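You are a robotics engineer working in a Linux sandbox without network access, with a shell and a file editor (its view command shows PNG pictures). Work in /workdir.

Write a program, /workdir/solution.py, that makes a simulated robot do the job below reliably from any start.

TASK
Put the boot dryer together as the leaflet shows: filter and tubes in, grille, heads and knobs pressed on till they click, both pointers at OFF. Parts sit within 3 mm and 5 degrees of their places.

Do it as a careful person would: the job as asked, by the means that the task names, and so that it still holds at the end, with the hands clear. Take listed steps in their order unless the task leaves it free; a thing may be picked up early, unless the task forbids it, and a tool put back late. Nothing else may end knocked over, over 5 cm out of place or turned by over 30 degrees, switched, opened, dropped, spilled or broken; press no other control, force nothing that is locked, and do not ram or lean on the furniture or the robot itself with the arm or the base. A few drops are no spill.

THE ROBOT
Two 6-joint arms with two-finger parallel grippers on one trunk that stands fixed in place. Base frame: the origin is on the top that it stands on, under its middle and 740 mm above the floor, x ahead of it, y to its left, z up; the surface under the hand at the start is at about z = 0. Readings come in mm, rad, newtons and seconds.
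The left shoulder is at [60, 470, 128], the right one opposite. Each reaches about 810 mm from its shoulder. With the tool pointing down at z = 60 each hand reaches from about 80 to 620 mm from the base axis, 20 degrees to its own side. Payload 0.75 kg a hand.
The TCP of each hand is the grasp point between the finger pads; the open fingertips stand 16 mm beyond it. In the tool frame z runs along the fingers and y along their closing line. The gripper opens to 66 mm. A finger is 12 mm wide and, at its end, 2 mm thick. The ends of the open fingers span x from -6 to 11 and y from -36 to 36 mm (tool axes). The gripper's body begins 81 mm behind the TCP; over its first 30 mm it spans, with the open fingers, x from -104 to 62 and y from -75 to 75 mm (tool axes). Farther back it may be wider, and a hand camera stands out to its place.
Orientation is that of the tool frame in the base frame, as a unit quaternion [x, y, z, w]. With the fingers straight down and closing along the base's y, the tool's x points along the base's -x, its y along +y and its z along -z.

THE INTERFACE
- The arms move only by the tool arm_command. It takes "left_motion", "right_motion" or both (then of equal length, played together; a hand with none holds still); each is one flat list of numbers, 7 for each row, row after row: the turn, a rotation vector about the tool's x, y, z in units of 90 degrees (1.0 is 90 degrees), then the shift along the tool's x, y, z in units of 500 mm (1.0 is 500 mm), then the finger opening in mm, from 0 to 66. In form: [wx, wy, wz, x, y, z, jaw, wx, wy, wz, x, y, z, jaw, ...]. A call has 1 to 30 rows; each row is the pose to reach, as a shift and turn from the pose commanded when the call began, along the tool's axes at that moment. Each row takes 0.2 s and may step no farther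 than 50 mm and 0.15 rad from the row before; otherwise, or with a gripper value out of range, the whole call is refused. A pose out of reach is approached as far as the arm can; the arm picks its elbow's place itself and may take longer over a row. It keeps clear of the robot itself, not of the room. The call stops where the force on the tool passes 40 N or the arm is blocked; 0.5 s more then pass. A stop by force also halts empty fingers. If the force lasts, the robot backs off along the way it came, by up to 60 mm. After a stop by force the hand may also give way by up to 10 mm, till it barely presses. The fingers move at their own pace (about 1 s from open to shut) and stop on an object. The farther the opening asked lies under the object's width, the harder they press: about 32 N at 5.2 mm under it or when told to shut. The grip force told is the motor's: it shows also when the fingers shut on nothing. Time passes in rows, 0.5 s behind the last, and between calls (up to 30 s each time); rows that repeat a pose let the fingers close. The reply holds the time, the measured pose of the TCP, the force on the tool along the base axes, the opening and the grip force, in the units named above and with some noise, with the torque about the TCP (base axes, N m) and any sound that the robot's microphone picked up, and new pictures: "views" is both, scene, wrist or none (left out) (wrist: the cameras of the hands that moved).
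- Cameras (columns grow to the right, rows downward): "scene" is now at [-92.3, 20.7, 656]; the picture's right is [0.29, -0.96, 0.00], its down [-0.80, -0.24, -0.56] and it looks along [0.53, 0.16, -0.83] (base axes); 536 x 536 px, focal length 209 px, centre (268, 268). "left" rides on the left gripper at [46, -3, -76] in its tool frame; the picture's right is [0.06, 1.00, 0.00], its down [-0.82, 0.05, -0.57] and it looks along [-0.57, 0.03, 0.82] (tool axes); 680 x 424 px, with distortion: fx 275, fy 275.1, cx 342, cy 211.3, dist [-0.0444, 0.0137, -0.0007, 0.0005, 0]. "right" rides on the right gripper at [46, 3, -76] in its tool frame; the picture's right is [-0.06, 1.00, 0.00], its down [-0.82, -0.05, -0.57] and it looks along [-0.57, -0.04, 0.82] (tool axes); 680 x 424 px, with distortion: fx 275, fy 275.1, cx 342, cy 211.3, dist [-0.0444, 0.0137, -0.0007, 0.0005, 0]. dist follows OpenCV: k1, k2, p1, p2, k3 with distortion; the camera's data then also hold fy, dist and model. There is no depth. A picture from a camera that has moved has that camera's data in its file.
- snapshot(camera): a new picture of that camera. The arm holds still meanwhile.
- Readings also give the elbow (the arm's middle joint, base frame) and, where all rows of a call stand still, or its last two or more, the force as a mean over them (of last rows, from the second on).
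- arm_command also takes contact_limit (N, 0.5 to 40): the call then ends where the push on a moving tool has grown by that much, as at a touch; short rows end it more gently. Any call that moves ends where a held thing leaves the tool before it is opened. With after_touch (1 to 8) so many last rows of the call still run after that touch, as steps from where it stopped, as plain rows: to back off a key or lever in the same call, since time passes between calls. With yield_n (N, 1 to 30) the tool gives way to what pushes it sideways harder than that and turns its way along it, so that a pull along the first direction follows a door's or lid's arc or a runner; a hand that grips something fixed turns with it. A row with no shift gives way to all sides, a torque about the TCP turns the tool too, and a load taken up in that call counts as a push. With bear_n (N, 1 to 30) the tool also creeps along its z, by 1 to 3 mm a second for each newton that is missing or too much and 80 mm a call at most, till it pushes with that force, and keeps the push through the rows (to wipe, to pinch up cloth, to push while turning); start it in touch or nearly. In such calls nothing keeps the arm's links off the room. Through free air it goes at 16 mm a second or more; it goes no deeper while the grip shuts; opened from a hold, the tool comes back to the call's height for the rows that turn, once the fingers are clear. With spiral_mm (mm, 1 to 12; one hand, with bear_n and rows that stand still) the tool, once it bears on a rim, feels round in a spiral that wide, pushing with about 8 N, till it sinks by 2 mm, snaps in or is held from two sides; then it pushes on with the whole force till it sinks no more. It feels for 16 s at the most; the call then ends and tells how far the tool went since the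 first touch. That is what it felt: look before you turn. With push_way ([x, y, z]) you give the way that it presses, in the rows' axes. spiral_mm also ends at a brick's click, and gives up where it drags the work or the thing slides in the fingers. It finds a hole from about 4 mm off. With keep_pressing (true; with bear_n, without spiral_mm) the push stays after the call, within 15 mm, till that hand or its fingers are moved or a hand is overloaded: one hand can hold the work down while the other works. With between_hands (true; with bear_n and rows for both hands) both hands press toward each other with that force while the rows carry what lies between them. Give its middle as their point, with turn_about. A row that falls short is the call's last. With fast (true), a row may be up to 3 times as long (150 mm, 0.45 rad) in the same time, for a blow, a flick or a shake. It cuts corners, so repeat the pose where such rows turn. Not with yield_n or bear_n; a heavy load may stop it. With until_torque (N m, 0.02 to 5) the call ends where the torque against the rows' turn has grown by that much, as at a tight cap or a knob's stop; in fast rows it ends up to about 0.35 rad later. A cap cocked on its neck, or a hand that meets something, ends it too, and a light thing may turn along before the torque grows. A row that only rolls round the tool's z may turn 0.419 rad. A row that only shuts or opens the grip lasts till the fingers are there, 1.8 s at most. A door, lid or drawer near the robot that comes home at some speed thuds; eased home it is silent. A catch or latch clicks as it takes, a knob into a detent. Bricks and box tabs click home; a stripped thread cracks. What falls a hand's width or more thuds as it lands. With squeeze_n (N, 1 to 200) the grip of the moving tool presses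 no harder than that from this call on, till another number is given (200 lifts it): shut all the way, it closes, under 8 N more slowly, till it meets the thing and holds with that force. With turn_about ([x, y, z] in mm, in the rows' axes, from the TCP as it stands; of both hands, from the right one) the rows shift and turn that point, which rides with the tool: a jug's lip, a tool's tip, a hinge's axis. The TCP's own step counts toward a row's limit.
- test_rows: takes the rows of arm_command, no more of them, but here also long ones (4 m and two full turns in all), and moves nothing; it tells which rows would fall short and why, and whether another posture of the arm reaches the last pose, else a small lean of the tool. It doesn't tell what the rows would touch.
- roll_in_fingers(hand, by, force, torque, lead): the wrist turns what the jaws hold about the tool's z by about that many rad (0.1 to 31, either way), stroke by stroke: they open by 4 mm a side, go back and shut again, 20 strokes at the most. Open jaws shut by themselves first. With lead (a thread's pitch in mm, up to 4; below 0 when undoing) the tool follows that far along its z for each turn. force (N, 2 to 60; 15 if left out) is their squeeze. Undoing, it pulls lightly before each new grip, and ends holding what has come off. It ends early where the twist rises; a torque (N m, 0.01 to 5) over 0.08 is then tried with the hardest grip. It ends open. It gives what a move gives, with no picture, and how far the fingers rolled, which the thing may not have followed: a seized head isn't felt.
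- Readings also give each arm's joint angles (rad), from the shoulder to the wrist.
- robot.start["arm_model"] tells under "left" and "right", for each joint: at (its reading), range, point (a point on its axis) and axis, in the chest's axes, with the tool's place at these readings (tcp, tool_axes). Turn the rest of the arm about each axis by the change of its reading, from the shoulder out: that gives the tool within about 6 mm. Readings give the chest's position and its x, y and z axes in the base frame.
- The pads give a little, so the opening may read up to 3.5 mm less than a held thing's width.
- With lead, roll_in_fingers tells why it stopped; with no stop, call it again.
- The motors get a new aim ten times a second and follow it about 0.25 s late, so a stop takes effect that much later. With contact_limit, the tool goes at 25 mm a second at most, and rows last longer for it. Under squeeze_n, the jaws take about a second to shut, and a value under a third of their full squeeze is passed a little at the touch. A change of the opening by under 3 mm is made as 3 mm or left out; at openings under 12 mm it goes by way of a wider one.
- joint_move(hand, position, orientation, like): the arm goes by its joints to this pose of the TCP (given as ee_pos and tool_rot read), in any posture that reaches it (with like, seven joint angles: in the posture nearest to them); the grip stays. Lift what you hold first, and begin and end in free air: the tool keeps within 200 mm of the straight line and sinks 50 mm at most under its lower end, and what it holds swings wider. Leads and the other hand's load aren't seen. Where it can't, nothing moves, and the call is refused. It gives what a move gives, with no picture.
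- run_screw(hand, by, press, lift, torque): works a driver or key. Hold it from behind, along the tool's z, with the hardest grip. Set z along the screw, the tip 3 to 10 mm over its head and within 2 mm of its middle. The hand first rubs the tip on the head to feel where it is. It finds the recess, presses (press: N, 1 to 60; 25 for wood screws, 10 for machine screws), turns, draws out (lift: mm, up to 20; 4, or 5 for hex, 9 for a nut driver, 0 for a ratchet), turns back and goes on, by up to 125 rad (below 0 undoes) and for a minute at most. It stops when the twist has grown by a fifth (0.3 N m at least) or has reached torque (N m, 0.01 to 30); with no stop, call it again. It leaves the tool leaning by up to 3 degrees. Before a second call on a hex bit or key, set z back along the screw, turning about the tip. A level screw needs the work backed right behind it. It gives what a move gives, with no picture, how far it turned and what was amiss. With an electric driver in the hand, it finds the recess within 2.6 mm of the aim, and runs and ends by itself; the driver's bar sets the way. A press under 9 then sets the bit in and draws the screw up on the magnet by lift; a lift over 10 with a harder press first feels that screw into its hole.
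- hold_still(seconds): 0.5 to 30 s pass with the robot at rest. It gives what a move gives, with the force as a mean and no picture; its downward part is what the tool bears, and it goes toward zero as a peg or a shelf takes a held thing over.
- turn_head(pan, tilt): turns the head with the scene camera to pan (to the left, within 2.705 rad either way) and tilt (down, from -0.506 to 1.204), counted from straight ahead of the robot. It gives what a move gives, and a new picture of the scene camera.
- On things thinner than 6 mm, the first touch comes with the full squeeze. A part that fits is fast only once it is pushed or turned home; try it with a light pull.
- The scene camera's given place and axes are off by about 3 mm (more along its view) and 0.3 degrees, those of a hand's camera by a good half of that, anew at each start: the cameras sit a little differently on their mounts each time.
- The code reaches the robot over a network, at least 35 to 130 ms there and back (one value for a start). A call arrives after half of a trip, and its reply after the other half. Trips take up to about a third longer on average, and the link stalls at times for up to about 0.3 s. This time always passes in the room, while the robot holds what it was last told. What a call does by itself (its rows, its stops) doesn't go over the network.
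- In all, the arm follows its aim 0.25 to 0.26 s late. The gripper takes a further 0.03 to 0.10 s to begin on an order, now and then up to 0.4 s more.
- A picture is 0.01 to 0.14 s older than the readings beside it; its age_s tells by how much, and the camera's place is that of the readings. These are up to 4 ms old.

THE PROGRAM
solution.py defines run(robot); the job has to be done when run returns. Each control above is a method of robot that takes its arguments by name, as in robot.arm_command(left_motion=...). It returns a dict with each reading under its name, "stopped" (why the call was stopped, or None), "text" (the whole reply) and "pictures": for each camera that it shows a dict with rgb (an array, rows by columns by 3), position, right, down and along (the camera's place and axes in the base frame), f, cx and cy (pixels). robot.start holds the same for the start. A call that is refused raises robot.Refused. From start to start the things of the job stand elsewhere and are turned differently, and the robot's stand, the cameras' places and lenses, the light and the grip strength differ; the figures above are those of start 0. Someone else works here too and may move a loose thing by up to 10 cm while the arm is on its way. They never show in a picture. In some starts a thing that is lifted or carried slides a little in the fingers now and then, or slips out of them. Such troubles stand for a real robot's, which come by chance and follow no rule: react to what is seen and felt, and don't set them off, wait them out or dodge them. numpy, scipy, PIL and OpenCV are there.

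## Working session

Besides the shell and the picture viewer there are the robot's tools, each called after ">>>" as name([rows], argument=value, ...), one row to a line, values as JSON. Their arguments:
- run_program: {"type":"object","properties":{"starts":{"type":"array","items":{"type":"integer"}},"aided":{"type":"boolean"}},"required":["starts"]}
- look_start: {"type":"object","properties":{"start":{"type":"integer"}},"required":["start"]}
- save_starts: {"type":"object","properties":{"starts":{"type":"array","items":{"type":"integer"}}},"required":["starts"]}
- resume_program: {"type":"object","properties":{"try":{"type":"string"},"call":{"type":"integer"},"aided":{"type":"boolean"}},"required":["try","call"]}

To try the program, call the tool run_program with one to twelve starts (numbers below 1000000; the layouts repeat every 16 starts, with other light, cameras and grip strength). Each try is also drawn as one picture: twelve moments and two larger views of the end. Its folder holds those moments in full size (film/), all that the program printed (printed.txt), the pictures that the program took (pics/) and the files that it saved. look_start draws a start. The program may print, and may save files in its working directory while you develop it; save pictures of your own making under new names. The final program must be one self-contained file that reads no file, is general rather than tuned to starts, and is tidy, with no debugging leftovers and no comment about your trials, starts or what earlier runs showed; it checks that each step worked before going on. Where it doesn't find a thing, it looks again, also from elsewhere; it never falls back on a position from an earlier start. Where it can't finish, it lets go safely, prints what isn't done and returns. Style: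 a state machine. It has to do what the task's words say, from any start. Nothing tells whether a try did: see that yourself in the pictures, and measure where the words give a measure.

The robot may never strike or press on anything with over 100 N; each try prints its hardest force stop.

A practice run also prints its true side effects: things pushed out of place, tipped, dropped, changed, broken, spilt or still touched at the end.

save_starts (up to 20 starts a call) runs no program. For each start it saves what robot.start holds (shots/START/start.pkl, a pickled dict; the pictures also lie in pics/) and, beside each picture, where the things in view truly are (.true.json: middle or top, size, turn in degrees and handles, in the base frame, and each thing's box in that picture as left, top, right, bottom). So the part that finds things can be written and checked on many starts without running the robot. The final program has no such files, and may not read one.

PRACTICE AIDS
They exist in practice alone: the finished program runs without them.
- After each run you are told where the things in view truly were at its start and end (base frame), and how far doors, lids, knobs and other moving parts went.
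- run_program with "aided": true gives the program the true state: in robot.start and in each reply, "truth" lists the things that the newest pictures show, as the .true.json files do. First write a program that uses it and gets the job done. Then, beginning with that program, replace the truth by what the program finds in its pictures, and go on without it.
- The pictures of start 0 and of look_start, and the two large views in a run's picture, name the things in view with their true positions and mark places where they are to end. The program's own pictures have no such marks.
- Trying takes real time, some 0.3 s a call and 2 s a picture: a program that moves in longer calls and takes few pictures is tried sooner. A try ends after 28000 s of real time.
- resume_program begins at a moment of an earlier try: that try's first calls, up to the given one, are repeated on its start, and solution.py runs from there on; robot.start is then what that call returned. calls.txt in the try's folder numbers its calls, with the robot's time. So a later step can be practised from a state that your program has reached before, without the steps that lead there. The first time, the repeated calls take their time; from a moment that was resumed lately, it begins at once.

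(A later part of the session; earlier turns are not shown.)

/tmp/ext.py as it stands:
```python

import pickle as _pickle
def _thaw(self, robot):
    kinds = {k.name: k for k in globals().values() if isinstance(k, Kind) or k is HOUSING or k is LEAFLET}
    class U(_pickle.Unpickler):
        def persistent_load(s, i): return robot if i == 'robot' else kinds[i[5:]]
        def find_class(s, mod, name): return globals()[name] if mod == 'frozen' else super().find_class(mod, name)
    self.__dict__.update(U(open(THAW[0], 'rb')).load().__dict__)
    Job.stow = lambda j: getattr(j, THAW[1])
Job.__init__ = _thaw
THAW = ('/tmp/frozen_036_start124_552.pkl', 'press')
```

```bash
cd /workdir; cp /tmp/final_v2.py solution.py; cp /tmp/extB.py dev/extB.py; grep -v "push \|settled\|fit dryer\|fit-scene\|CALIBRATE" runs/054_start459/trace.txt | cut -c1-170 | awk '!(/fit/ && prev==$1) {print} {prev=$1}' | head -110
```

```text
#0 t=0 cpu=1 CHOOSE
   #2 fit glove tube: m=0.90 n=314 s=0.58 d=[0.2 0.4 0.9] [-0.1 -0.1 -0. ]
#2 t=589.2 cpu=1 TAKE
   #4 fit glove tube: m=0.90 n=307 s=0.51 d=[0.4 0.1 0.2] [-0. -0. -0.]
   #11 fit glove tube: m=0.81 n=298 s=0.44 d=[1.8 0.4 0.1] [ 1.1 -1.9  0. ]
   pads in part [ 1.2  0.9 77.3] gap 29.4 glove tube@[450.4 165.2 134.7] lean 12 yaw -15.8 
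TEST: wedged glove tube@[450.4 165.2 134.7] lean 12 yaw -15.8
#13 t=602.9 cpu=2 SURVEY
#15 t=608.0 cpu=2 CHOOSE
   #17 fit glove tube: m=0.81 n=314 s=0.44 d=[-0.2 -0.   1.4] [-0.   0.1 -0. ]
#17 t=614.5 cpu=2 TAKE
   #19 fit glove tube: m=0.88 n=309 s=0.48 d=[-0.3 -0.3  0.3] [-0.  0.  0.]
   #26 fit glove tube: m=0.80 n=314 s=0.43 d=[ 3.   1.6 -0. ] [ 0.9 -2.9  0. ]
   pads in part [ 0.5 -0.2 79. ] gap 29.4 glove tube@[420.2 -77.2 129. ] lean 5 yaw 54.8 
TEST: wedged glove tube@[420.2 -77.2 129. ] lean 5 yaw 54.8
#28 t=627.8 cpu=3 SURVEY
#31 t=635.3 cpu=3 CHOOSE
#31 t=635.3 cpu=4 APPROACH left glove head@[197.8 -30.2  23. ] lean 0 yaw 0.0 tilt 20 aside=False
   #34 fit glove head: m=0.74 n=137 s=0.36 d=[-0.9  1.5 -2.2] [ 0.1 -0.  -0. ]
#35 t=645.1 cpu=4 TAKE
   #37 fit glove head: m=0.92 n=136 s=0.46 d=[ 0.1 -0.5 -1.4] [ 0.2  0.  -0. ]
#41 t=652.0 cpu=4 LIFT
   #43 fit glove head: m=1.00 n=78 s=0.54 d=[-1.   0.   0.1] [-0.1 -0.   0. ]
   pads in part [ 1.  -0.1 25.4] gap 41.1 glove head@[194.2 -29.6  61.3] lean 1 yaw -0.1 
#43 t=653.5 cpu=4 CARRY
   #45 fit glove head: m=0.92 n=78 s=0.45 d=[0.1 0.2 0.1] [ 0.1 -0.5 -0. ]
   pads in part [ 1.1 -0.2 25.3] gap 41.1 glove head@[428.3 125.3 214.9] lean 1 yaw 44.4 
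   #45 fit glove tube: m=0.47 n=337 s=0.22 d=[-5.4 -0.5  1.9] [ 0.3 -4.3  0.1]
   #47 fit glove head: m=0.92 n=78 s=0.41 d=[ 0.  -0.  -0.1] [ 0.1 -0.1 -0. ]
   pads in part [ 1.1 -0.2 25.3] gap 41.1 glove head@[428.4 125.  223.8] lean 1 yaw 44.5 
   #47 fit glove tube: m=0.47 n=336 s=0.23 d=[-1.7  0.2 13.5] [  1.5 -11.1   0. ]
   CHECK False glove tube@[460.  163.5 121.2] lean 0 yaw -15.5 rel [-0.  -0.1 -0. ] lean 0.2
   lost glove tube@[460.  163.5 121.2] lean 0 yaw -15.5
!! carry: the glove tube isn't where it was
#48 t=659.5 cpu=6 RECOVER
#50 t=662.8 cpu=6 SURVEY
#52 t=668.5 cpu=6 PUT_ASIDE
   #54 fit glove head: m=0.99 n=78 s=0.54 d=[-0.1  0.   0. ] [ 0.7  0.7 -0. ]
   pads in part [ 1.   0.1 25.3] gap 41.1 glove head@[311.2 330.1  70.3] lean 1 yaw 96.2 
#62 t=683.0 cpu=6 SURVEY
#64 t=687.5 cpu=6 SEARCH
   #93 search ['glove tube'] 1.15
   #93 search ['glove tube'] 0.95
#93 t=771.8 cpu=19 CHOOSE
!! choose: no glove tube is to be seen
#93 t=771.8 cpu=19 RECOVER
#93 t=771.8 cpu=19 SURVEY
#94 t=771.8 cpu=19 SEARCH
   #121 search ['glove tube'] 1.15
   #121 search ['glove tube'] 0.95
#121 t=861.7 cpu=31 CHOOSE
!! choose: no glove tube is to be seen
#121 t=861.7 cpu=31 RECOVER
#121 t=861.7 cpu=31 SURVEY
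#122 t=861.7 cpu=32 SEARCH
   #152 search ['glove tube'] 1.15
   #152 search ['glove tube'] 0.95
#152 t=959.9 cpu=44 CHOOSE
!! choose: no glove tube is to be seen
#152 t=959.9 cpu=44 RECOVER
#152 t=959.9 cpu=44 SURVEY
#153 t=959.9 cpu=44 SEARCH
   #180 search ['glove tube'] 1.15 
      glove tube@[450. 170. 143.] lean 10 yaw 148.2 r=1.33
#180 t=1051.2 cpu=52 CHOOSE
#180 t=1051.2 cpu=52 APPROACH left glove tube@[450. 170. 143.] lean 10 yaw 148.2 tilt 30 aside=False
   #182 fit glove tube: m=0.88 n=341 s=0.53 d=[-2.6 -0.5 -8.6] [-4.3  1.9 -0. ]
#183 t=1061.0 cpu=52 CHOOSE
#183 t=1061.0 cpu=52 APPROACH left glove tube@[450.  165.8 134.7] lean 13 yaw 148.2 tilt 30 aside=False
   #185 fit glove tube: m=0.95 n=338 s=0.57 d=[-1.  -0.6 -0.8] [-0.9  0.2 -0. ]
#186 t=1065.5 cpu=53 TAKE
   #188 fit glove tube: m=0.91 n=334 s=0.46 d=[-0.  -0.7  0. ] [-0.  0. -0.]
#194 t=1074.5 cpu=53 LIFT
   #196 fit glove tube: m=0.79 n=326 s=0.42 d=[-1.1 -0.5 -0.7] [-0.7 -0.6  0. ]
   pads in part [ 0.9 -0.7 63.2] gap 29.4 glove tube@[451.2 164.2 174. ] lean 12 yaw 148.1 
#196 t=1076.0 cpu=53 CARRY
   #198 fit glove tube: m=0.81 n=326 s=0.48 d=[0.1 0.1 0. ] [ 0.  0. -0.]
   pads in part [ 0.8 -0.8 63.2] gap 29.4 glove tube@[459.4 165.7 165.4] lean 0 yaw 116.6 
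#198 t=1079.9 cpu=54 ALIGN
   #201 fit glove tube: m=0.77 n=326 s=0.46 d=[-0.  0. -0.] [-0.  0.  0.]
   pads in part [ 0.8 -0.8 63.2] gap 29.4 glove tube@[461.3 162.9 154.8] lean 1 yaw 116.0 
#203 t=1085.3 cpu=54 PRESS
   #215 fit glove tube: m=0.70 n=326 s=0.35 d=[-0.2  0.1 -0. ] [0.1 0.1 0. ]
   pads in part [ 0.9 -0.8 63.2] gap 29.4 glove tube@[461.6 163.4 122.1] lean 1 yaw 116.8 
#215 t=1097.0 cpu=56 STROKE
#221 t=1107.5 cpu=56 VERIFY
   #222 fit glove tube: m=0.83 n=303 s=0.44 d=[0.2 0.4 0.2] [0.  0.1 0. ]
   RESULT glove tube@[460.4 164.3 121.5] lean 0 yaw 116.4 rel [ 0.1 -0.5  0.2] survey turn -144.0 
#222 t=1107.5 cpu=56 SURVEY
#224 t=1113.7 cpu=57 CHOOSE
#224 t=1113.7 cpu=57 APPROACH left glove head@[310. 330.  23.] lean 0 yaw 96.0 tilt 10 aside=False
   #226 fit glove head: m=0.96 n=135 s=0.50 d=[-0.8 -1.4 -1. ] [ 0.1 -0.1 -0. ]
#227 t=1119.0 cpu=57 TAKE
   #229 fit glove head: m=0.91 n=135 s=0.49 d=[ 0.  -0.2  0.2] [-0. -0.  0.]
#233 t=1125.9 cpu=57 LIFT
   #235 fit glove head: m=0.96 n=72 s=0.49 d=[-1.   0.3  0.4] [-0.2 -0.  -0. ]
   pads in part [ 1.  -0.4 23.4] gap 40.5 glove head@[309.6 328.6  67.9] lean 0 yaw 95.9 
#235 t=1127.4 cpu=58 CARRY
   #237 fit glove head: m=0.97 n=70 s=0.43 d=[-0.  -0.   0.6] [-2.7  1.6 -0. ]
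   pads in part [ 0.4 -1.5 22.8] gap 40.5 glove head@[428.4 127.4 222.1] lean 4 yaw 80.7 
   #237 fit glove tube: m=0.90 n=327 s=0.58 d=[-0.2  1.1  1.2] [-0.2  0.2  0. ]
   CHECK True glove tube@[459.8 163.6 122.3] lean 0 yaw 116.4 rel [ 0.7 -0.7  1. ] lean 0.4
#237 t=1133.3 cpu=58 ALIGN
   #240 fit glove head: m=0.97 n=70 s=0.41 d=[-0.1 -0.1 -0.1] [0.  0.2 0. ]
   pads in part [ 0.4 -1.4 22.9] gap 40.5 glove head@[459.9 162.7 211.9] lean 0 yaw 80.4 
   #240 fit glove tube: m=0.98 n=58 s=0.55 d=[ 0.  -0.5  0.1] [ 0.  -0.1  0. ]
#246 t=1142.6 cpu=58 PRESS
   #260 t=1157.2 arm_command {} | heard: snap
#260 t=1157.2 cpu=58 STROKE
#266 t=1165.5 cpu=58 VERIFY
```

```bash
cd /workdir && python3 dev/over.py 054_start459:47 100,0,600,300; sed -n '/#266/,$p' runs/054_start459/trace.txt | grep "CHECK \|!!\|RESULT" | cut -c1-150
```

```text
   RESULT glove head@[460.6 162.7 183.1] lean 2 yaw 80.4 rel [-0.6 -0.1 -1.6] survey turn -36.0 
   CHECK True glove tube@[419.  -81.4 122.2] lean 0 yaw 56.4 rel [ 1.  -0.2  1.3] lean 0.3
   RESULT glove head@[419.5 -80.2 182.9] lean 0 yaw -3.6 rel [ 1.2 -0.  -1.6] survey turn -60.0 
   CHECK True boot tube@[488.9  93.5 149.7] lean 0 yaw -27.5 rel [0.2 0.1 0.9] lean 0.2
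   RESULT boot head@[488.7  93.  240.4] lean 0 yaw 140.5 rel [ 0.  -0.5 -1. ] survey turn 168.0 
   CHECK True boot tube@[468.8 -24.1 149.2] lean 0 yaw 92.4 rel [-0.4 -0.5  0.6] lean 0.3
   RESULT boot head@[469.1 -23.5 240.7] lean 1 yaw -75.6 rel [ 0.4 -0.4 -0.2] survey turn -168.0 
   CHECK True glove tube with its head@[460.8 162.7 134.4] lean 1 yaw 116.5 rel [-0.5 -0.9 -2.1] lean 1.3
   CHECK True glove tube with its head@[420.  -79.9 133.7] lean 0 yaw 56.5 rel [-1.   0.  -2.3] lean 0.3
   CHECK True boot tube with its head@[488.7  93.4 165.4] lean 0 yaw -27.5 rel [-0.3 -1.  -0.5] lean 0.3
   CHECK True boot tube with its head@[469.2 -24.2 165.2] lean 1 yaw 92.5 rel [ 0.8 -1.1 -0.5] lean 0.7
!! The boot dryer is put together.Traceback (most recent call last):
  File "/workdir/dev/over.py", line 11, in <module>
    v = R.view(m, n, f[4]); v.blockers = [m.Thing(K[a], p) for a, p in f[5]]
  File "/workdir/dev/load.py", line 27, in view
    v.mount = m.inverse(T) @ m.View(s.picture(0, c)[1]).pose; v.gap = s.reply(n)[c + '_finger_gap']; v.cover_fingers(v.mount, v.gap)
                                    ~~~~~~~~~^^^^^^
  File "/workdir/dev/load.py", line 17, in picture
    rgb = cv2.imread(s.files[n, c])[..., ::-1]
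                     ~~~~~~~^^^^^^
KeyError: (0, 'left')
```

View /tmp/a.png

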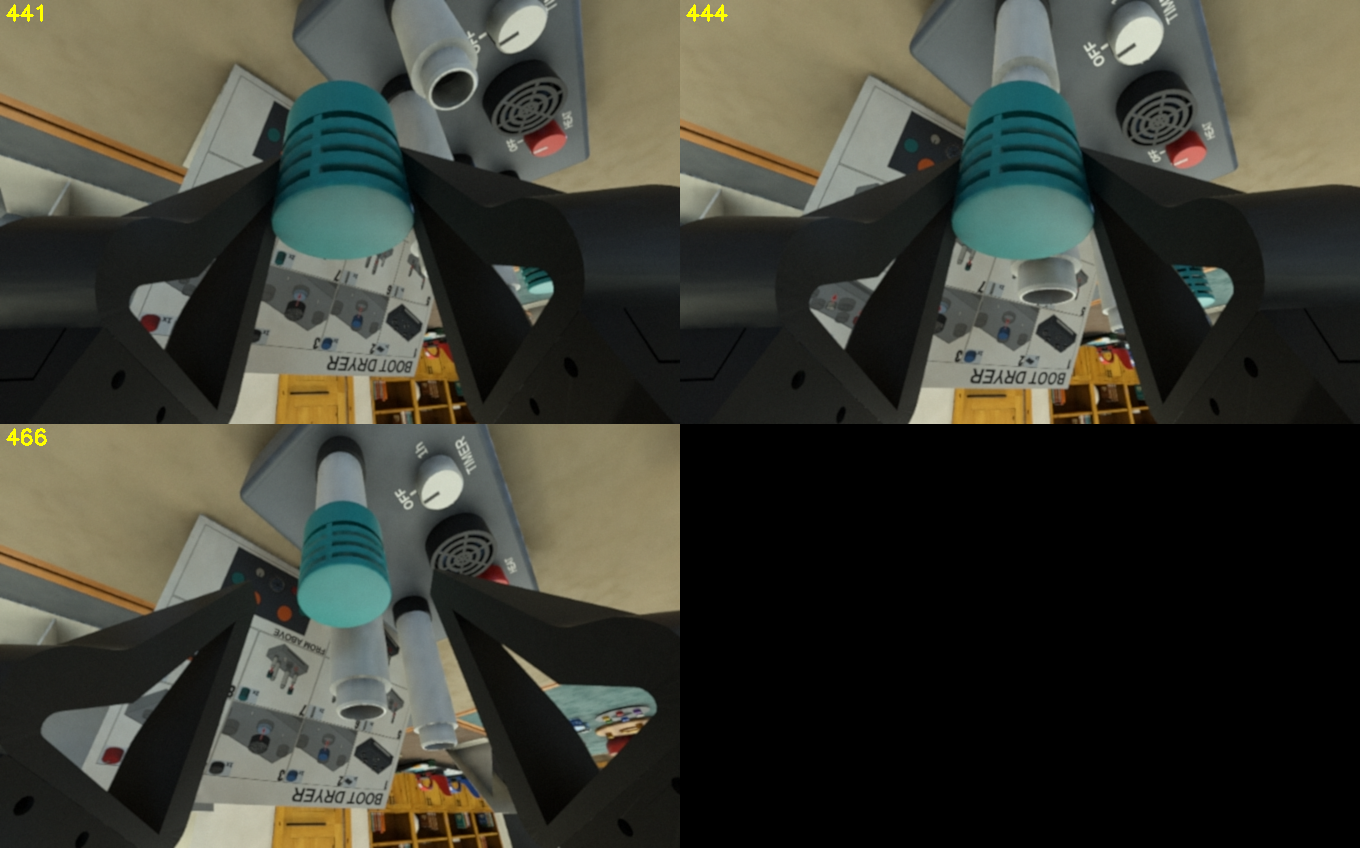

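```bash
cd /workdir && ls src dev runs | head -120 && wc -l src/*.py && cat dev/build.sh
```

```text
dev:
arr.py
audit.py
bench.py
blown.py
bright.py
build.sh
checktest.py
clicks.py
crop.py
debug.py
deck.py
deck2.py
drops.py
e1.py
e2.py
e3.py
e4.py
e5.py
e6.py
e_ends.py
e_hand.py
e_keepout.py
e_keepout2.py
endcheck.py
endpics.py
ext459.py
extA.py
extB.py
falseacc.py
firsttest.py
fliptest.py
freeze.py
frozen_047_start459_557.pkl
geo.py
geo2.py
handview.py
headtilt.py
jump.py
jumps.py
keepout.py
keepout2.py
kin.py
lint.py
load.py
looktest.py
masktest.py
mont.py
moves.py
nearmiss.py
over.py
plantest.py
plantest2.py
pushes.py
refit.py
rel.py
rel_exp.py
rel_make.py
release.py
rep.py
rise.py
routeall.py
routetest.py
sab.py
shapefit.py
showtest.py
slides.py
slidetest.py
still.py
sub.py
sum.sh
surveytest.py
sync.py
thaw.py
tr.sh
trail.py
tubeh.py
vactest.py
xlib.py

runs:
002_start1
003_start3
004_start12
004_start3
005_start12
006_start12
007_start12
008_start12
010_start0
010_start1
010_start11
010_start13
010_start15
010_start3
010_start4
010_start5
010_start7
010_start8
011_start12
011_start3
012_start3
012_start8
013_start16
013_start17
013_start18
013_start19
013_start20
013_start21
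013_start22
013_start23
014_start18
014_start20
014_start21
014_start24
014_start25
014_start26
015_start27
015_start28
015_start29
   155 src/a_geometry.py
   190 src/b_shapes.py
   234 src/c_vision.py
   287 src/d_finding.py
   248 src/e_arm.py
   283 src/f_plan.py
   165 src/g_bench.py
   695 src/h_job.py
  2257 total
#!/bin/bash
# build.sh [dev|final] [ext.py]
cd /workdir
if [ "$1" = final ]; then cat src/*.py > solution.py; else cat src/*.py $2 dev/debug.py | sed 's/^            found.append(part)$/            found.append(part); part.rating = max(ratings)/' > solution.py; fi
python3 -c "import solution"
```

```bash
cd /workdir && cat src/d_finding.py
```

```text
# ---------------------------------------------------------------- finding things

def ramp(values, start, end):
    return np.clip((values - start) / (end - start), 0, 1)


def spots_round(centre, reach, step, heights=(0,)):
    """Spots (x, y, z, heading, pitch) within reach of the centre."""
    span = np.arange(-reach, reach + 1, step)
    spots = grid(span, span, heights, [0], [0])
    return spots[np.hypot(*spots.T[:2]) <= reach] + (*centre, 0, 0, 0)


def placed(spots):
    poses = spin(2, spots[:, 3]) @ spin(1, spots[:, 4])
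    poses[:, :3, 3] = spots[:, :3]
    return poses


def peaks(rate, spots, steps, count):
    """Up to that many spots that are rated best in their neighbourhoods, with their ratings."""
    if not len(spots):
        return
    ratings = np.concatenate([rate(batch) for batch in np.array_split(spots, 1 + len(spots) // 4000)])
    nudges = np.unique(grid(*[(-step, 0, step) for step in steps]), axis=0)
    for _ in range(count):
        if ratings.max() < 0.3:
            return
        near = np.hypot(*(spots[:, :2] - spots[ratings.argmax(), :2]).T) < 3 * steps[0]
        best = spots[near][np.argsort(-ratings[near])[:8]]
        ratings[near] = 0
        for scale in (0.6, 0.4, 0.25, 0.12):
            trials = best[:, None] + nudges * scale
            finer = rate(trials.reshape(-1, 5)).reshape(len(best), -1)
            best = trials[np.arange(len(best)), finer.argmax(1)]
        yield best[finer.max(1).argmax()], finer.max()


def spine(kind, poses):
    """Points along a part's axis."""
    return poses[..., None, :3, 3] + poses[..., None, :3, 2] * np.linspace(0.25, 0.7, 3)[:, None] * kind.height


def doubt_about(part, aside, turn):
    """The covariance of a part's pose. An even one that stands or lies flat can only slide and swing."""
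    free = 1.0 if abs(math.sin(2 * lean(part.pose))) > 0.1 or part.kind in CAPPED.values() else 0.12
    middle = shift(*(part.pose @ part.kind.middle)[:3, 3])
    return carried_over(spread(aside, aside, free * aside, free * turn, free * turn, turn), inverse(part.pose) @ middle)


def support(points, dryer):
    """The height of what lies under each point: the dryer's deck or the table."""
    own = apply(inverse(dryer.pose), points)[..., :2]
    return np.where(((own > HOUSING.LOW[:2]) & (own < HOUSING.HIGH[:2])).all(-1), HOUSING.DECK, 0.0)


def silhouette(view, thing):
    if thing.kind is LEAFLET:
        return view.hull(apply(thing.pose, LEAFLET.sheet([-215, 215], [-5, 310])))
    return np.max([view.hull(apply(thing.pose, np.vstack([circle(x, y, radius + 1.5, z, 16)[:, :3] for z in heights])))
                   for x, y, radius, *heights in thing.kind.solids], 0)


class Finder:
    """Finds things in a picture by their outlines and by how their colours stand out from the table's."""
    TABLE = grid(np.arange(-50, 560, 12), np.arange(-350, 500, 12), [0])

    def __init__(self, view, known):
        self.view = view
        view.blockers = list(known)
        self.taken = np.max([view.covered] + [silhouette(view, thing) for thing in known], 0)
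        self.dryer = next((thing for thing in known if thing.kind is HOUSING), None)
        housing = deck = np.zeros_like(self.taken)
        if self.dryer:
            corners = apply(self.dryer.pose, grid(*zip(HOUSING.LOW - 3, HOUSING.HIGH + 3)))
            housing, deck = view.hull(corners), view.hull(corners[1::2]) & (self.taken == 0)

        red, green, blue = np.moveaxis(np.log((view.rgb + 8) / (330 - view.rgb)), -1, 0)
        self.over_deck = green - (np.median(green[deck > 0]) if deck.any() else 0)
        tones = np.stack([blue - red, green - (red + blue) / 2, green], -1)
        pixels = view.project(self.TABLE)
        pixels = pixels[view.shows(pixels) & (view.lookup(self.taken | housing, pixels) == 0)]
        tones -= np.median(view.lookup(tones, pixels) if len(pixels) else tones.reshape(-1, 3), 0)
        plain = np.float32((np.abs(tones) < (0.15, 0.06, 0.7)).all(-1) & (self.taken | housing == 0))[..., None]
        tones -= cv2.GaussianBlur(tones * plain, (0, 0), 20) / (cv2.GaussianBlur(plain, (0, 0), 20)[..., None] + 0.02)
        self.tones = tones * np.float32((2, 2, 1))

        cool, green, light = np.moveaxis(tones, -1, 0)
        neutral = ramp(cool, 0.07, 0.2) * ramp(cool, 1.25, 1.0) * ramp(green, 0.25, 0.12)
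        self.maps = {"white": neutral * np.where(housing, ramp(self.over_deck, 0.1, 0.45), ramp(light, -1.5, -1.0)),
                     "black": neutral * np.where(housing, ramp(self.over_deck, -0.3, -0.6), ramp(light, -0.35, -0.65)),
                     "grey": neutral * ramp(cool, 0.35, 0.5) * ramp(light - cool, -0.4, -0.65),
                     "paper": neutral * (1 - housing),
                     "blue": ramp(cool, 0.8, 1.2) * ramp(green, 0.25, 0.1),
                     "teal": ramp(cool, 0.5, 0.9) * ramp(green, 0.12, 0.28),
                     "red": ramp(cool, -0.2, -0.5) * ramp(green, -0.25, -0.5),
                     "orange": ramp(cool, -0.1, -0.3) * ramp(green, -0.6, -0.4)}
        for colour in ("teal", "orange"):
            self.maps["white and " + colour] = np.maximum(self.maps["white"], self.maps[colour])

    def claim(self, thing):
        """Takes a thing's pixels out of the search for others."""
        self.taken |= silhouette(self.view, thing)
        self.view.blockers.append(thing)

    def share(self, colour, pixels, unknown):
        """The mean likeness to a colour over each row of pixels. Those that tell nothing count less, as unknown."""
        free = self.view.shows(pixels) & (self.view.lookup(self.taken, pixels) == 0)
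        return np.average(np.where(free, self.view.lookup(self.maps[colour], pixels), unknown), -1, 0.4 + 0.6 * free)

    def contrast(self, first, second):
        step = np.linalg.norm(self.view.lookup(self.tones, first) - self.view.lookup(self.tones, second), axis=-1)
        return np.where(self.view.shows(first) & self.view.shows(second), step / (step + 0.25), 0.3)

    def darkness(self, spots, around):
        light = [self.view.lookup(self.tones[..., 2], pixels).mean(-1) for pixels in (spots, around)]
        return np.where(self.view.shows(spots).all(-1), ramp(light[1] - light[0], 0, 0.7), 0.3)

    def vacant(self, seat):
        """Whether the black mouth of the collar round a tube's seat shows."""
        pixels = self.view.project(apply(seat, circle(0, 0, 6, 21, 4)[:, :3]))
        return self.view.shows(pixels).all() and self.view.lookup(self.over_deck, pixels).mean() < -1.0

    def marks(self, poses, points):
        return self.view.project(np.einsum("nij,kj->nki", poses[:, :3, :3], points) + poses[:, None, :3, 3])

    def rate_dryer(self, poses):
        rim = np.vstack([grid(np.linspace(-140, 140, 7), [-90, 86]), grid([-160, 160], np.linspace(-70, 70, 4))])
        out = np.sign(rim) * (np.abs(rim) > (150, 80))
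        deck = self.share("grey", self.marks(poses, np.c_[rim - 8 * out, np.full(len(rim), 66)]), 0.6)
        outside = [self.marks(poses, np.c_[rim + 8 * out, np.full(len(rim), z)]) for z in (0, 66)]
        beyond = np.minimum(*[self.share("grey", pixels[..., None, :], 0.3) for pixels in outside])
        plain = self.marks(poses, np.array([(x, y, 66) for x in (-110, 110) for y in (-70, 60)]))
        sockets = [self.darkness(self.marks(poses, circle(x, y, inner - 8, top - 4, 4)[:, :3]), plain)
                   for x, y, _, inner, top in HOUSING.COLLARS[:4]]
        return 0.7 * (deck - beyond.mean(1)) + 0.3 * np.mean(sockets, 0)

    def rate_leaflet(self, poses):
        inner, outer = ([LEAFLET.sheet([-210 - by, 210 + by], np.linspace(20, 290, 8)),
                         LEAFLET.sheet(np.linspace(-190, 190, 8), [-by, 306 + by])] for by in (-7, 7))
        inner, outer = self.marks(poses, np.vstack(inner)), self.marks(poses, np.vstack(outer))
        panel = self.darkness(self.marks(poses, LEAFLET.sheet([45, 105, 165], [50, 75])),
                              self.marks(poses, LEAFLET.sheet([-170, -20, 195], [50, 75])))
        facing = ((self.view.pose[:3, 3] - poses[:, :3, 3]) * poses[:, :3, 1]).sum(1) < 0
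        return facing * (0.4 * self.share("paper", inner, 0.7) - 0.2 * self.share("paper", outer, 0.4)
                         + 0.5 * self.contrast(inner, outer).mean(1) + 0.2 * panel)

    def rate_part(self, kind, poses):
        view, axis = self.view, poses[:, None, :3, 2]
        sight = view.pose[:3, 3] - (poses[:, None, :3, 3] + axis * kind.height / 2)
        margin = np.maximum(1.5 * np.linalg.norm(sight, axis=-1, keepdims=True) / view.focal[0], 2.5)
        sight = unit(sight)
        across = unit(np.cross(axis, sight) + 1e-6 * poses[:, None, :3, 0])
        along, steep = np.cross(sight, across), (axis * sight).sum(-1, keepdims=True)
        arc = np.linspace(0, math.pi, 7)[1:-1]
        sides = np.linspace(0.12, 0.88, 2 + int(kind.height // 20)) * kind.height
        angles = np.r_[arc, -arc, 0 * sides, 0 * sides + math.pi][:, None]
        heights = np.r_[0 * arc + kind.height, 0 * arc, sides, sides][:, None]
        radii = np.interp(heights, *np.array(kind.profile).T[::-1])
        middle = poses[:, None, :3, 3] + axis * heights
        rim = middle + radii * (np.cos(angles) * across + np.sin(angles) * np.abs(steep) * along)
        out = unit(np.cos(angles) * np.maximum(np.abs(steep), 0.3) * across + np.sin(angles) * along)
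        inner, outer = view.project(rim - margin * out), view.project(rim + margin * out)
        core = view.project(poses[:, None, :3, 3] + axis * sides[:, None])
        fill = self.share(kind.colour, np.concatenate([inner, core], 1), 0.5)
        rating = fill * (0.6 + 0.5 * self.contrast(inner, outer).mean(1)) - 0.4 * self.share(kind.colour, outer, 0.2)
        if kind.bore:
            mouth = self.darkness(self.marks(poses, circle(0, 0, 2, kind.height, 3)[:, :3]), core)
            rating += np.where(axis[:, 0, 2] > 0.5, 0.3 * (mouth - 0.7), 0)
        return rating

    def sharpness(self, points):
        """The pixels to a millimetre with which each point shows; none where it is hidden."""
        view, eye, local = self.view, self.view.pose[:3, 3], inverse(self.dryer.pose)
        pixels = view.project(points)
        free = view.shows(pixels) & (view.lookup(self.taken, pixels) == 0)
        free[free] = ~HOUSING.hides(apply(local, points[free]), apply(local, eye))
        return free * view.focal[0] / np.linalg.norm(points - eye, axis=-1)

    def best_pose(self, rate, places, headings, least):
        spots = (places[:, None] + np.outer(headings, (0, 0, 0, 1, 0))).reshape(-1, 5)
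        spot, rating = max(peaks(lambda spots: rate(placed(spots)), spots, (16, 16, 0, 8 * DEG, 0), 6),
                           key=lambda peak: peak[1], default=(None, 0))
        return placed(spot[None])[0] if rating > least else None

    def find_dryer(self, centre, reach, headings):
        """The dryer's pose, or None."""
        places = spots_round(centre, reach, 16)
        grey = self.share("grey", self.view.project(places[:, None, :3] + HOUSING.DECK * UP), 0) > 0.3
        pose = self.best_pose(self.rate_dryer, places[grey], headings, 0.4)
        if pose is not None:
            fit = fit_thing(self.view, Thing(HOUSING, pose), spread(5, 5, 0.1, 0.001, 0.001, 0.025))
            if fit and fit.matched > 0.55:
                return pose @ from_twist(fit.twist)
        return None

    def find_leaflet(self, centre, reach):
        """The leaflet's pose, or None."""
        return self.best_pose(self.rate_leaflet, spots_round(centre, reach, 16), np.arange(0, 360, 8) * DEG, 0.68)


class PartSearch:
    """Finds parts in their seats, and standing or lying on the table or the deck; in several pictures also leaning."""
    MIDDLE, REACH = (200, 0), 620

    def __init__(self, views, known, seats):
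        self.finders, self.known, self.seats = [Finder(view, known) for view in views], known, seats

    def room(self, points):
        return np.min([thing_distance(points, thing) for thing in self.known], 0)

    def unlikely(self, part):
        """A handicap for a part that is on its head, reaches into something, or leans without a thing to lean on."""
        skin = apply(part.pose, np.vstack([circle(0, 0, part.kind.radius, z, 24)[:, :3]
                                           for z in np.linspace(0, part.kind.height, 3 + int(part.kind.height // 8))]))
        room, leans = self.room(skin).min(), abs(math.sin(2 * lean(part.pose))) > 0.1
        return (0.15 * ramp(lean(part.pose), 100 * DEG, 150 * DEG) + 0.5 * ramp(skin[:, 2].min(), -4, -12)
                + leans * 0.5 * (ramp(room, 5, 15) + ramp(room, -9, -18)))

    def pooled(self, points, value):
        """For each row of points, the mean of value(finder, rows) over the pictures, by how sharply they show it."""
        total, weights = np.zeros(len(points)), np.full(len(points), 1e-6)
        for finder in self.finders:
            weight = finder.sharpness(points).mean(1)
            rows = np.flatnonzero(weight)
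            if len(rows):
                total[rows] += weight[rows] * value(finder, rows)
                weights += weight
        return total / weights

    def rate(self, kind, poses):
        return self.pooled(spine(kind, poses), lambda finder, rows: finder.rate_part(kind, poses[rows]))

    def edge_score(self, part):
        def score(finder, _):
            fit = refine_pose(finder.view, part, doubt_about(part, 2, 0.02), np.zeros(6))
            return fit.score if fit else 0

        return self.pooled(spine(part.kind, part.pose[None]), score)[0]

    def postures(self, kind):
        """For each way to rest: places of the part's middle, turns (heading, pitch), search steps and a handicap."""
        places = spots_round(self.MIDDLE, self.REACH, 7)
        places[:, 2] = support(places[:, :3], self.finders[0].dryer)
        yield places + (0, 0, kind.height / 2, 0, 0), grid([0], [0]), (7, 7, 0, 0, 0), 0.0
        yield places + (0, 0, kind.radius, 0, 0), grid(np.arange(0, 180, 12), [90]), (7, 7, 0, 12 * DEG, 0), 0.05
        if len(self.finders) > 1:
            places = spots_round(self.MIDDLE, self.REACH, 12, np.arange(kind.radius, 150, 12))
            room = self.room(places[:, :3])
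            places = places[(room > kind.radius / 3) & (room < math.hypot(kind.radius, kind.height / 2) + 4)]
            yield places, grid(np.arange(0, 360, 30), (30, 55, 78)), (10, 10, 10, 25 * DEG, 20 * DEG), 0.12

    def proposals(self, kind):
        """Parts of a kind that may be there by their colour, each with the score of its edges."""
        def poses(spots):
            return placed(spots) @ inverse(kind.middle)

        for part in [Thing(*seat) for seat in self.seats if seat[0] is kind]:
            yield part, self.edge_score(part) - 0.05
        for places, turns, steps, handicap in self.postures(kind):
            middles = places[:, None, :3]
            likeness = self.pooled(middles, lambda finder, rows: finder.share(
                kind.colour, finder.view.project(middles[rows]), 0))
            places = places[likeness > (0.6 if steps[2] else 0.3)]
            spots = (places[:, None] + np.c_[np.zeros((len(turns), 3)), turns * DEG]).reshape(-1, 5)
            for spot, _ in peaks(lambda spots: self.rate(kind, poses(spots)), spots, steps, 5):
                for pose in poses(spot[None]) @ np.array([np.eye(4), kind.flip]):
                    part = Thing(kind, pose)
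                    yield part, self.edge_score(part) - handicap - self.unlikely(part)

    def find(self, kinds, least):
        """Those of the wanted parts that show well enough, the best match first."""
        wanted, found = list(kinds), []
        trials = [trial for kind in dict.fromkeys(kinds) for trial in self.proposals(kind)]
        while trials:
            ratings = [edges + self.rate(part.kind, part.pose[None])[0] for part, edges in trials]
            if max(ratings) < least:
                break
            part = trials[np.argmax(ratings)][0]
            found.append(part)
            wanted.remove(part.kind)
            for finder in self.finders:
                finder.claim(part)
            trials = [trial for trial in trials if trial[0].kind in wanted]
        return found
```

```bash
cd /workdir && sed -n 1,360p src/h_job.py
```

```text
# ---------------------------------------------------------------- the job

class Job:
    """A state machine: each state is a method that does one stage of the work and returns the next state."""
    SETBACKS = 8
    HARDEST_PUSH = 33.0
    ASKEW = spread(2, 2, 6, 0.12, 0.12, 0.001)

    def __init__(self, robot):
        self.robot = robot
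        self.calibration = Calibration()
        self.arms = [Arm(robot, side, self.calibration) for side in ("left", "right")]
        self.bench = Bench(robot, self.arms, self.calibration)
        self.planner = Planner(self.arms, self.bench.things)
        self.step = self.part = self.tool = self.grip = self.aside = self.turn = None
        self.setbacks = self.rounds = self.misses = self.tamps = self.unfound = 0
        self.checked = []

    def run(self):
        state = self.stow
        while state:
            try:
                state = state()
            except (Hindered, self.robot.Refused) as trouble:
                print(f"{state.__name__}: {trouble}")
                self.setbacks += 1
                if state == self.give_up:
                    break
                if state in (self.approach, self.take):
                    self.planner.shunned.append(self.part.pose @ self.tool)
                if isinstance(trouble, Slipped) and self.bench.held:
                    state = self.follow_slip
                else:
                    state = self.recover if self.setbacks < self.SETBACKS else self.give_up
        undone = [step.kind.name for step in self.bench.steps if not step.part or not self.at_off(step)]
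        print("Not done: " + ", ".join(undone) if undone else "The boot dryer is put together.")

    # ------------------------------------------------------------ helpers

    @property
    def load(self):
        return part_balls(self.part.kind, self.grip) if self.bench.held else None

    def go(self, arm, pose):
        load = self.load if arm is self.arm else None
        route = self.planner.route(arm, pose, arm.gap, load, without=(self.bench.held,))
        if route is None:
            raise Hindered(f"no free way for the {arm.side} arm")
        arm.travel(route)

    def park(self, keep=None):
        for arm in self.arms:
            if arm is not keep and not arm.parked:
                self.go(arm, arm.kinematics.forward(arm.rest))
        if self.bench.held:
            self.part.pose = self.arm.pose @ self.grip

    def back_off(self, arm):
        """Draws the hand back along its fingers, if they are empty, and then up, as far as there is room."""
        holding = arm is self.arm and self.bench.held
        for back, rise in ((0, 40),) if holding else ((50, 0), (0, 50)):
            pose = moved(arm.pose @ shift(z=-back), rise * UP)
            q = arm.kinematics.solve(np.array([arm.pose, pose]))
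            room = self.planner.clearance(arm, q, arm.gap, without=(self.bench.held,))
            if arm.reaches(pose) and (holding or arm.margin(q[1]) > -0.06) and room[1] > min(room[0] - 2, 10):
                arm.move(pose)

    def would_see(self, arm, pose):
        """The hand camera's view, without a picture, from a pose of the tool."""
        view = copy.copy(arm.view)
        view.pose, view.covered, view.blockers = pose @ arm.mount, np.zeros_like(view.covered), self.bench.things
        view.cover_fingers(arm.mount, arm.gap)
        return view

    def viewpoint(self, arm, thing, poses, extra=0.0):
        """The one of the tool poses from which the hand camera sees the thing best, or None."""
        cost = self.planner.rate(arm, poses[:, None], arm.gap, load=self.load, without=(self.bench.held,)) + extra
        for index in np.flatnonzero(cost < np.inf):
            if self.bench.held:
                self.part.pose = poses[index] @ self.grip
            cost[index] += 600 / (len(Outline(self.would_see(arm, poses[index]), thing, thing.pose).pixels) + 10)
        return poses[cost.argmin()] if cost.min() < np.inf else None

    @staticmethod
    def poses_above(arm, thing, backs, heights, tilts, swing=0):
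        """Tool poses that face a thing, at those distances short of it, heights and tilts."""
        away = thing.pose[:3, 3] - arm.kinematics.shoulder
        above = shift(*thing.pose[:2, 3]) @ spin(2, math.atan2(away[1], away[0]))
        return np.array([above @ shift(-back, aside, z) @ spin(2, swing * DEG) @ spin(1, math.pi - tilt * DEG)
                         for back, aside, z, tilt in grid(backs, (-40, 0, 40), heights, tilts)])

    def lookouts(self, arm, count=5):
        """Tool poses from which the hand camera sees most of the table between them."""
        x, y, _ = arm.kinematics.shoulder
        draws = self.planner.random.uniform((-20, 200, 305, -20, -160), (105, 620, 380, 50, 160), (1500, 5))
        poses = np.array([shift(x, y) @ spin(2, -np.sign(y) * bearing * DEG) @ shift(reach, 0, z)
                          @ spin(1, math.pi - tilt * DEG) @ spin(2, roll * DEG)
                          for bearing, reach, z, tilt, roll in draws])
        poses = poses[self.planner.rate(arm, poses[:, None], OPEN) < 4.5][:250]
        spots = spots_round((280, 0.45 * y), 420, 30)[:, :3]
        spots = spots[(spots[:, 0] > 0) & (spots[:, 0] < 620)]
        spots[:, 2] = support(spots, self.bench.dryer) + 15
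        sights = []
        for pose in poses:
            view = self.would_see(arm, pose)
            seen = view.shows(view.project(spots)) & in_sight(view, None, spots)
            sights.append(seen * np.minimum(1, 420 / np.linalg.norm(spots - view.pose[:3, 3], axis=1)))
        chosen, covered = [], np.zeros(len(spots))
        for _ in range(min(count, len(poses))):
            chosen.append(np.maximum(sights, covered).sum(1).argmax())
            covered = np.maximum(covered, sights[chosen[-1]])
        return sorted(poses[chosen], key=lambda pose: arm.kinematics.solve(pose)[5])

    def look_in_hand(self):
        """Takes a picture and finds how the part sits between the fingers."""
        arm, part = self.arm, self.part
        if arm.gap < 2 * part.kind.radius - 8:
            raise Slipped("the fingers are empty")
        view = arm.look()
        part.pose = gripped = arm.pose @ self.grip
        firm, slid = [carried_over(doubt, inverse(self.grip) @ shift(z=PAD))
                      for doubt in (spread(1.5, 1, 1.5, 0.015, 0.04, 0.015), spread(6, 1.5, 6, 0.03, 0.2, 0.03))]
        score = matched = 0.0
        for rise, doubt in ((0, firm), (0, slid), (-12, slid), (-24, slid), (12, slid)):
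            trial = Thing(part.kind, moved(gripped, rise * UP))
            fit = None if rise and matched > 0.7 else fit_thing(view, trial, doubt)
            if fit and fit.matched > 0.45 and fit.score > 1.08 * score:
                part.pose, score, matched = trial.pose @ from_twist(fit.twist), fit.score, fit.matched
        if part.kind.pointer:
            self.read_pointer(view, part)
        self.grip = inverse(arm.pose) @ part.pose
        return view

    @staticmethod
    def read_pointer(view, knob):
        """Turns the knob's frame so that its y runs along the pointer."""
        angle = pointer_angle(view, knob)
        if angle is not None:
            knob.pose, knob.aimed = knob.pose @ spin(2, angle - math.pi / 2), True
        return angle is not None

    @staticmethod
    def at_off(step):
        return not step.kind.pointer or (step.part.aimed and abs(heading(step.sits)) < 2.5 * DEG)

    @staticmethod
    def entered(step, sits):
        """Whether a part with that pose over its seat has found its way in."""
        slant, depth = (3.5 * DEG, 5) if step.kind.tube else (16 * DEG, step.entry - 2)
        return np.hypot(*sits[:2, 3]) < 3.5 and lean(sits) < slant and abs(sits[2, 3]) < depth

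    def check_tube(self, step, seen):
        """Counts a tube's step as undone if the tube hasn't shown in its place or has shown askew."""
        tube = step.part
        if seen is False:
            self.bench.lose(tube)
            raise Hindered(f"the {tube.kind.name} isn't where it was")
        if lean(tube.pose) > 3.5 * DEG:
            step.part = None
            raise Hindered(f"the {tube.kind.name} stands askew")

    def over(self, height):
        """The tool's pose that holds the part that high over its goal."""
        goal = self.bench.goal(self.step) if self.aside is None else self.aside
        return moved(goal @ self.turn, height * UP) @ inverse(self.grip)

    @property
    def fingertips(self):
        """How high the fingertips are above the held part's bottom."""
        return apply(inverse(self.grip), [(x, 0, 16) for x in (-6, 11)])[:, 2].min()

    @property
    def on_tube(self):
        """Whether the held part is a head that has gone some way onto its tube."""
        if not (self.step.below and self.deliver == self.carry):
            return False
        sits = inverse(self.bench.goal(self.step)) @ self.arm.pose @ self.grip
        return np.hypot(*sits[:2, 3]) < 12 and abs(sits[2, 3]) < 12

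    @property
    def deliver(self):
        return self.carry if self.aside is None and self.bench.host(self.step) else self.put_aside

    @property
    def host_slot(self):
        return "part" if self.step.below else "dryer"

    def lower(self, floor, entry, hardest):
        """Lowers the held part, pushing harder where it doesn't sink, till it clicks, reaches the floor or sticks.

        It gives the height at which the part ends. On the rim of the entry, the push stays light. A tube leans
        with whatever pushes it, so over one the hand steers against its own drift.
        """
        arm, force, steering = self.arm, 0.0, np.zeros(3)
        trail = arm.trail_toward(moved(arm.pose, -10 * UP))
        arm.clicked, self.checked = False, []
        height = arm.pose[2, 3] - self.over(0)[2, 3]
        for _ in range(36 + int(height / 2)):
            limit, asked = (hardest, hardest + 12) if height < entry - 4 else (7, 13)
            if arm.clicked or height < floor + 0.8 or force > asked or (force > 3 and arm.force[2] > limit):
                break
            pose = self.over(max(height - (2 if force else 4), floor - 1))
            arm.push(moved(pose, steering), trail, force)
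            if self.step.below:
                steering[:2] = np.clip(steering[:2] + 0.5 * ((pose - arm.pose) @ self.grip)[:2, 3], -7, 7)
            before, height = height, arm.pose[2, 3] - self.over(0)[2, 3]
            force = force + 3.5 if before - height < 0.8 else max(0.0, force - (before - height))
        return height

    def open_up(self, pose, way=0.0):
        """Opens the fingers as wide as there is room for, at a pose and on that much of the way back from it."""
        arm, part = self.arm, self.part
        q = arm.kinematics.solve(np.array([pose @ shift(z=-back) for back in np.linspace(0, way, 4)]))
        opening = max(np.linspace(OPEN, opening_for(part.kind), 3),
                      key=lambda gap: min(self.planner.clearance(arm, q, gap, without=(part,)).min(), 8))
        if opening != arm.jaw:
            arm.set_jaw(opening)

    def let_go(self):
        """Opens the fingers and draws the hand back."""
        arm = self.arm
        self.part.pose, self.bench.held = arm.pose @ self.grip, None
        self.open_up(arm.pose, 55)
        arm.move(arm.pose @ shift(z=-55), step=12)
        self.open_up(arm.pose)

    # ------------------------------------------------------------ states

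    def stow(self):
        """Draws both arms up and aside, out of the head camera's view."""
        for arm in self.arms:
            arm.travel([np.r_[arm.q[0], arm.rest[1:]], arm.rest])
        return self.survey

    def survey(self):
        """Finds the dryer, the leaflet and the parts with the head camera."""
        bench = self.bench
        self.park()
        bench.follow_dryer()
        for pan, tilt in ((0.3, 0.9), (-0.3, 0.9), (0.0, 1.1), (None, None)):
            view = bench.scene()
            if bench.find_fixtures(view):
                break
            if pan is None:
                raise Hindered("the dryer or its leaflet isn't to be seen")
            self.robot.turn_head(pan=pan, tilt=tilt)
        bench.review(view)
        if not self.arms[0].calibrated:
            bench.search([view], bench.SURE)
        return self.deliver if bench.held else self.calibrate

    def calibrate(self):
        """Learns an arm's errors from three looks at the dryer."""
        arm = next((arm for arm in self.arms if not arm.calibrated), None)
        if not arm:
            return self.search if len(self.bench.missing) > self.unfound else self.choose
        dryer, sightings = self.bench.dryer, 0
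        self.planner.floor = 165.0 * bool(self.bench.missing)
        for swing, tilt in ((0, 15), (-35, 10), (35, 10)):
            poses = self.poses_above(arm, dryer, (50, 100, 150, 200), (200, 240), [tilt], swing)
            pose = self.viewpoint(arm, dryer, poses)
            if pose is not None:
                self.go(arm, pose)
                sightings += self.bench.observe(arm, arm.look(), "dryer")
        self.park()
        self.planner.floor = 0.0
        if not sightings or not self.bench.dryer_stayed(self.bench.scene()):
            self.calibration.forget(arm)
            raise Hindered(f"the {arm.side} hand's camera doesn't find the dryer in its place")
        arm.calibrated = True
        return self.calibrate

    def search(self):
        """Looks over the table with all cameras for the parts that are missing."""
        bench, views = self.bench, [self.bench.scene()]
        self.planner.floor = 280.0
        for arm in self.arms:
            for pose in self.lookouts(arm):
                self.go(arm, pose)
                view = arm.look()
                bench.observe(arm, view, "dryer")
                views.append(bench.mask_robot(view, arm))
            self.park()
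        self.planner.floor = 0.0
        for least in (bench.SURE, bench.LIKELY):
            bench.search(views, least)
        self.unfound = len(bench.missing)
        return self.choose

    def choose(self):
        """Picks the next step, a part for it and a grasp."""
        bench, planner = self.bench, self.planner
        pending = [step for step in bench.steps if not step.part or not self.at_off(step)]
        if not pending:
            return self.check_over
        self.rounds += 1
        if self.rounds > 4 * self.SETBACKS:
            return self.give_up
        self.aside, self.tamps, self.misses = None, 0, 0
        planner.whim, planner.daring = 0.7 * max(self.setbacks - 1, 0), min(2.0 * max(self.setbacks - 1, 0), 6)
        pending.sort(key=lambda step: bool(step.part) and not step.part.aimed)
        if pending[0].part:
            pairs = [(pending[0].part, pending[0])]
        else:
            pairs = [(part, step) for step in pending if step.kind is pending[0].kind
                     for part in bench.loose if part.kind is step.kind]
        if not pairs:
            self.unfound = 0
            raise Hindered(f"no {pending[0].kind.name} is to be seen")
        for part, _ in pairs:
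            if part.kind.marks and lean(part.pose) > 40 * DEG and not part.inspected:
                self.part = part
                return self.inspect
        grasp, self.part, self.step = self.best_pair(pairs)
        if not grasp:
            grasp, self.aside, self.part, self.step = self.make_way(pairs)
        self.arm, self.tool = grasp.arm, grasp.tool
        return self.approach

    def best_pair(self, pairs):
        """The grasp, part and step that are easiest, counting what that leaves for the other part of a pair."""
        plans = [(self.planner.grasp(part, self.next_pose(step)), part, step) for part, step in pairs]

        def cost(plan):
            left = [min(grasp.cost, 25) if grasp else 25 for grasp, part, step in plans
                    if part is not plan[1] and step is not plan[2]]
            return plan[0].cost + 0.9 * min(left, default=0) if plan[0] else np.inf

        return min(plans, key=cost)

    def next_pose(self, step):
        """Where the step's part goes next: to its seat or, if it is a knob that sits there, some way toward OFF."""
        if step.part:
            return step.part.pose @ spin(2, -np.clip(heading(step.sits), -48 * DEG, 48 * DEG))
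        return self.bench.goal(step)

    def make_way(self, pairs):
        """A grasp that puts a part aside: one of the wanted parts, to be gripped anew, or else a neighbour of one."""
        loose = self.bench.loose
        for part, step in pairs:
            plan = part in loose and self.planner.relay(part, self.bench.goal(step))
            if plan:
                return *plan, part, step
        for part, step in pairs:
            distances = {other: thing_distance(apply(other.pose, other.kind.height / 2 * UP), part) for other in loose}
            near = [other for other in sorted(loose, key=distances.get) if other is not part and distances[other] < 170]
            for others in [[other] for other in near] + [near]:
                if self.planner.blocked_by(part, self.next_pose(step), others):
                    for other in others:
                        plan = self.planner.clear_away(other, part)
                        if plan:
                            return *plan, other, step
        raise Hindered(f"the {pairs[0][0].kind.name} can't be gripped")

    def inspect(self):
        """Looks at an end of a part that has fallen over, to tell its top from its foot."""
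        part = self.part
        part.inspected, middle = True, (part.pose @ part.kind.middle)[:3, 3]
        poses = np.array([shift(*middle) @ spin(2, bearing * DEG) @ shift(x, 0, z) @ spin(1, math.pi - tilt * DEG)
```

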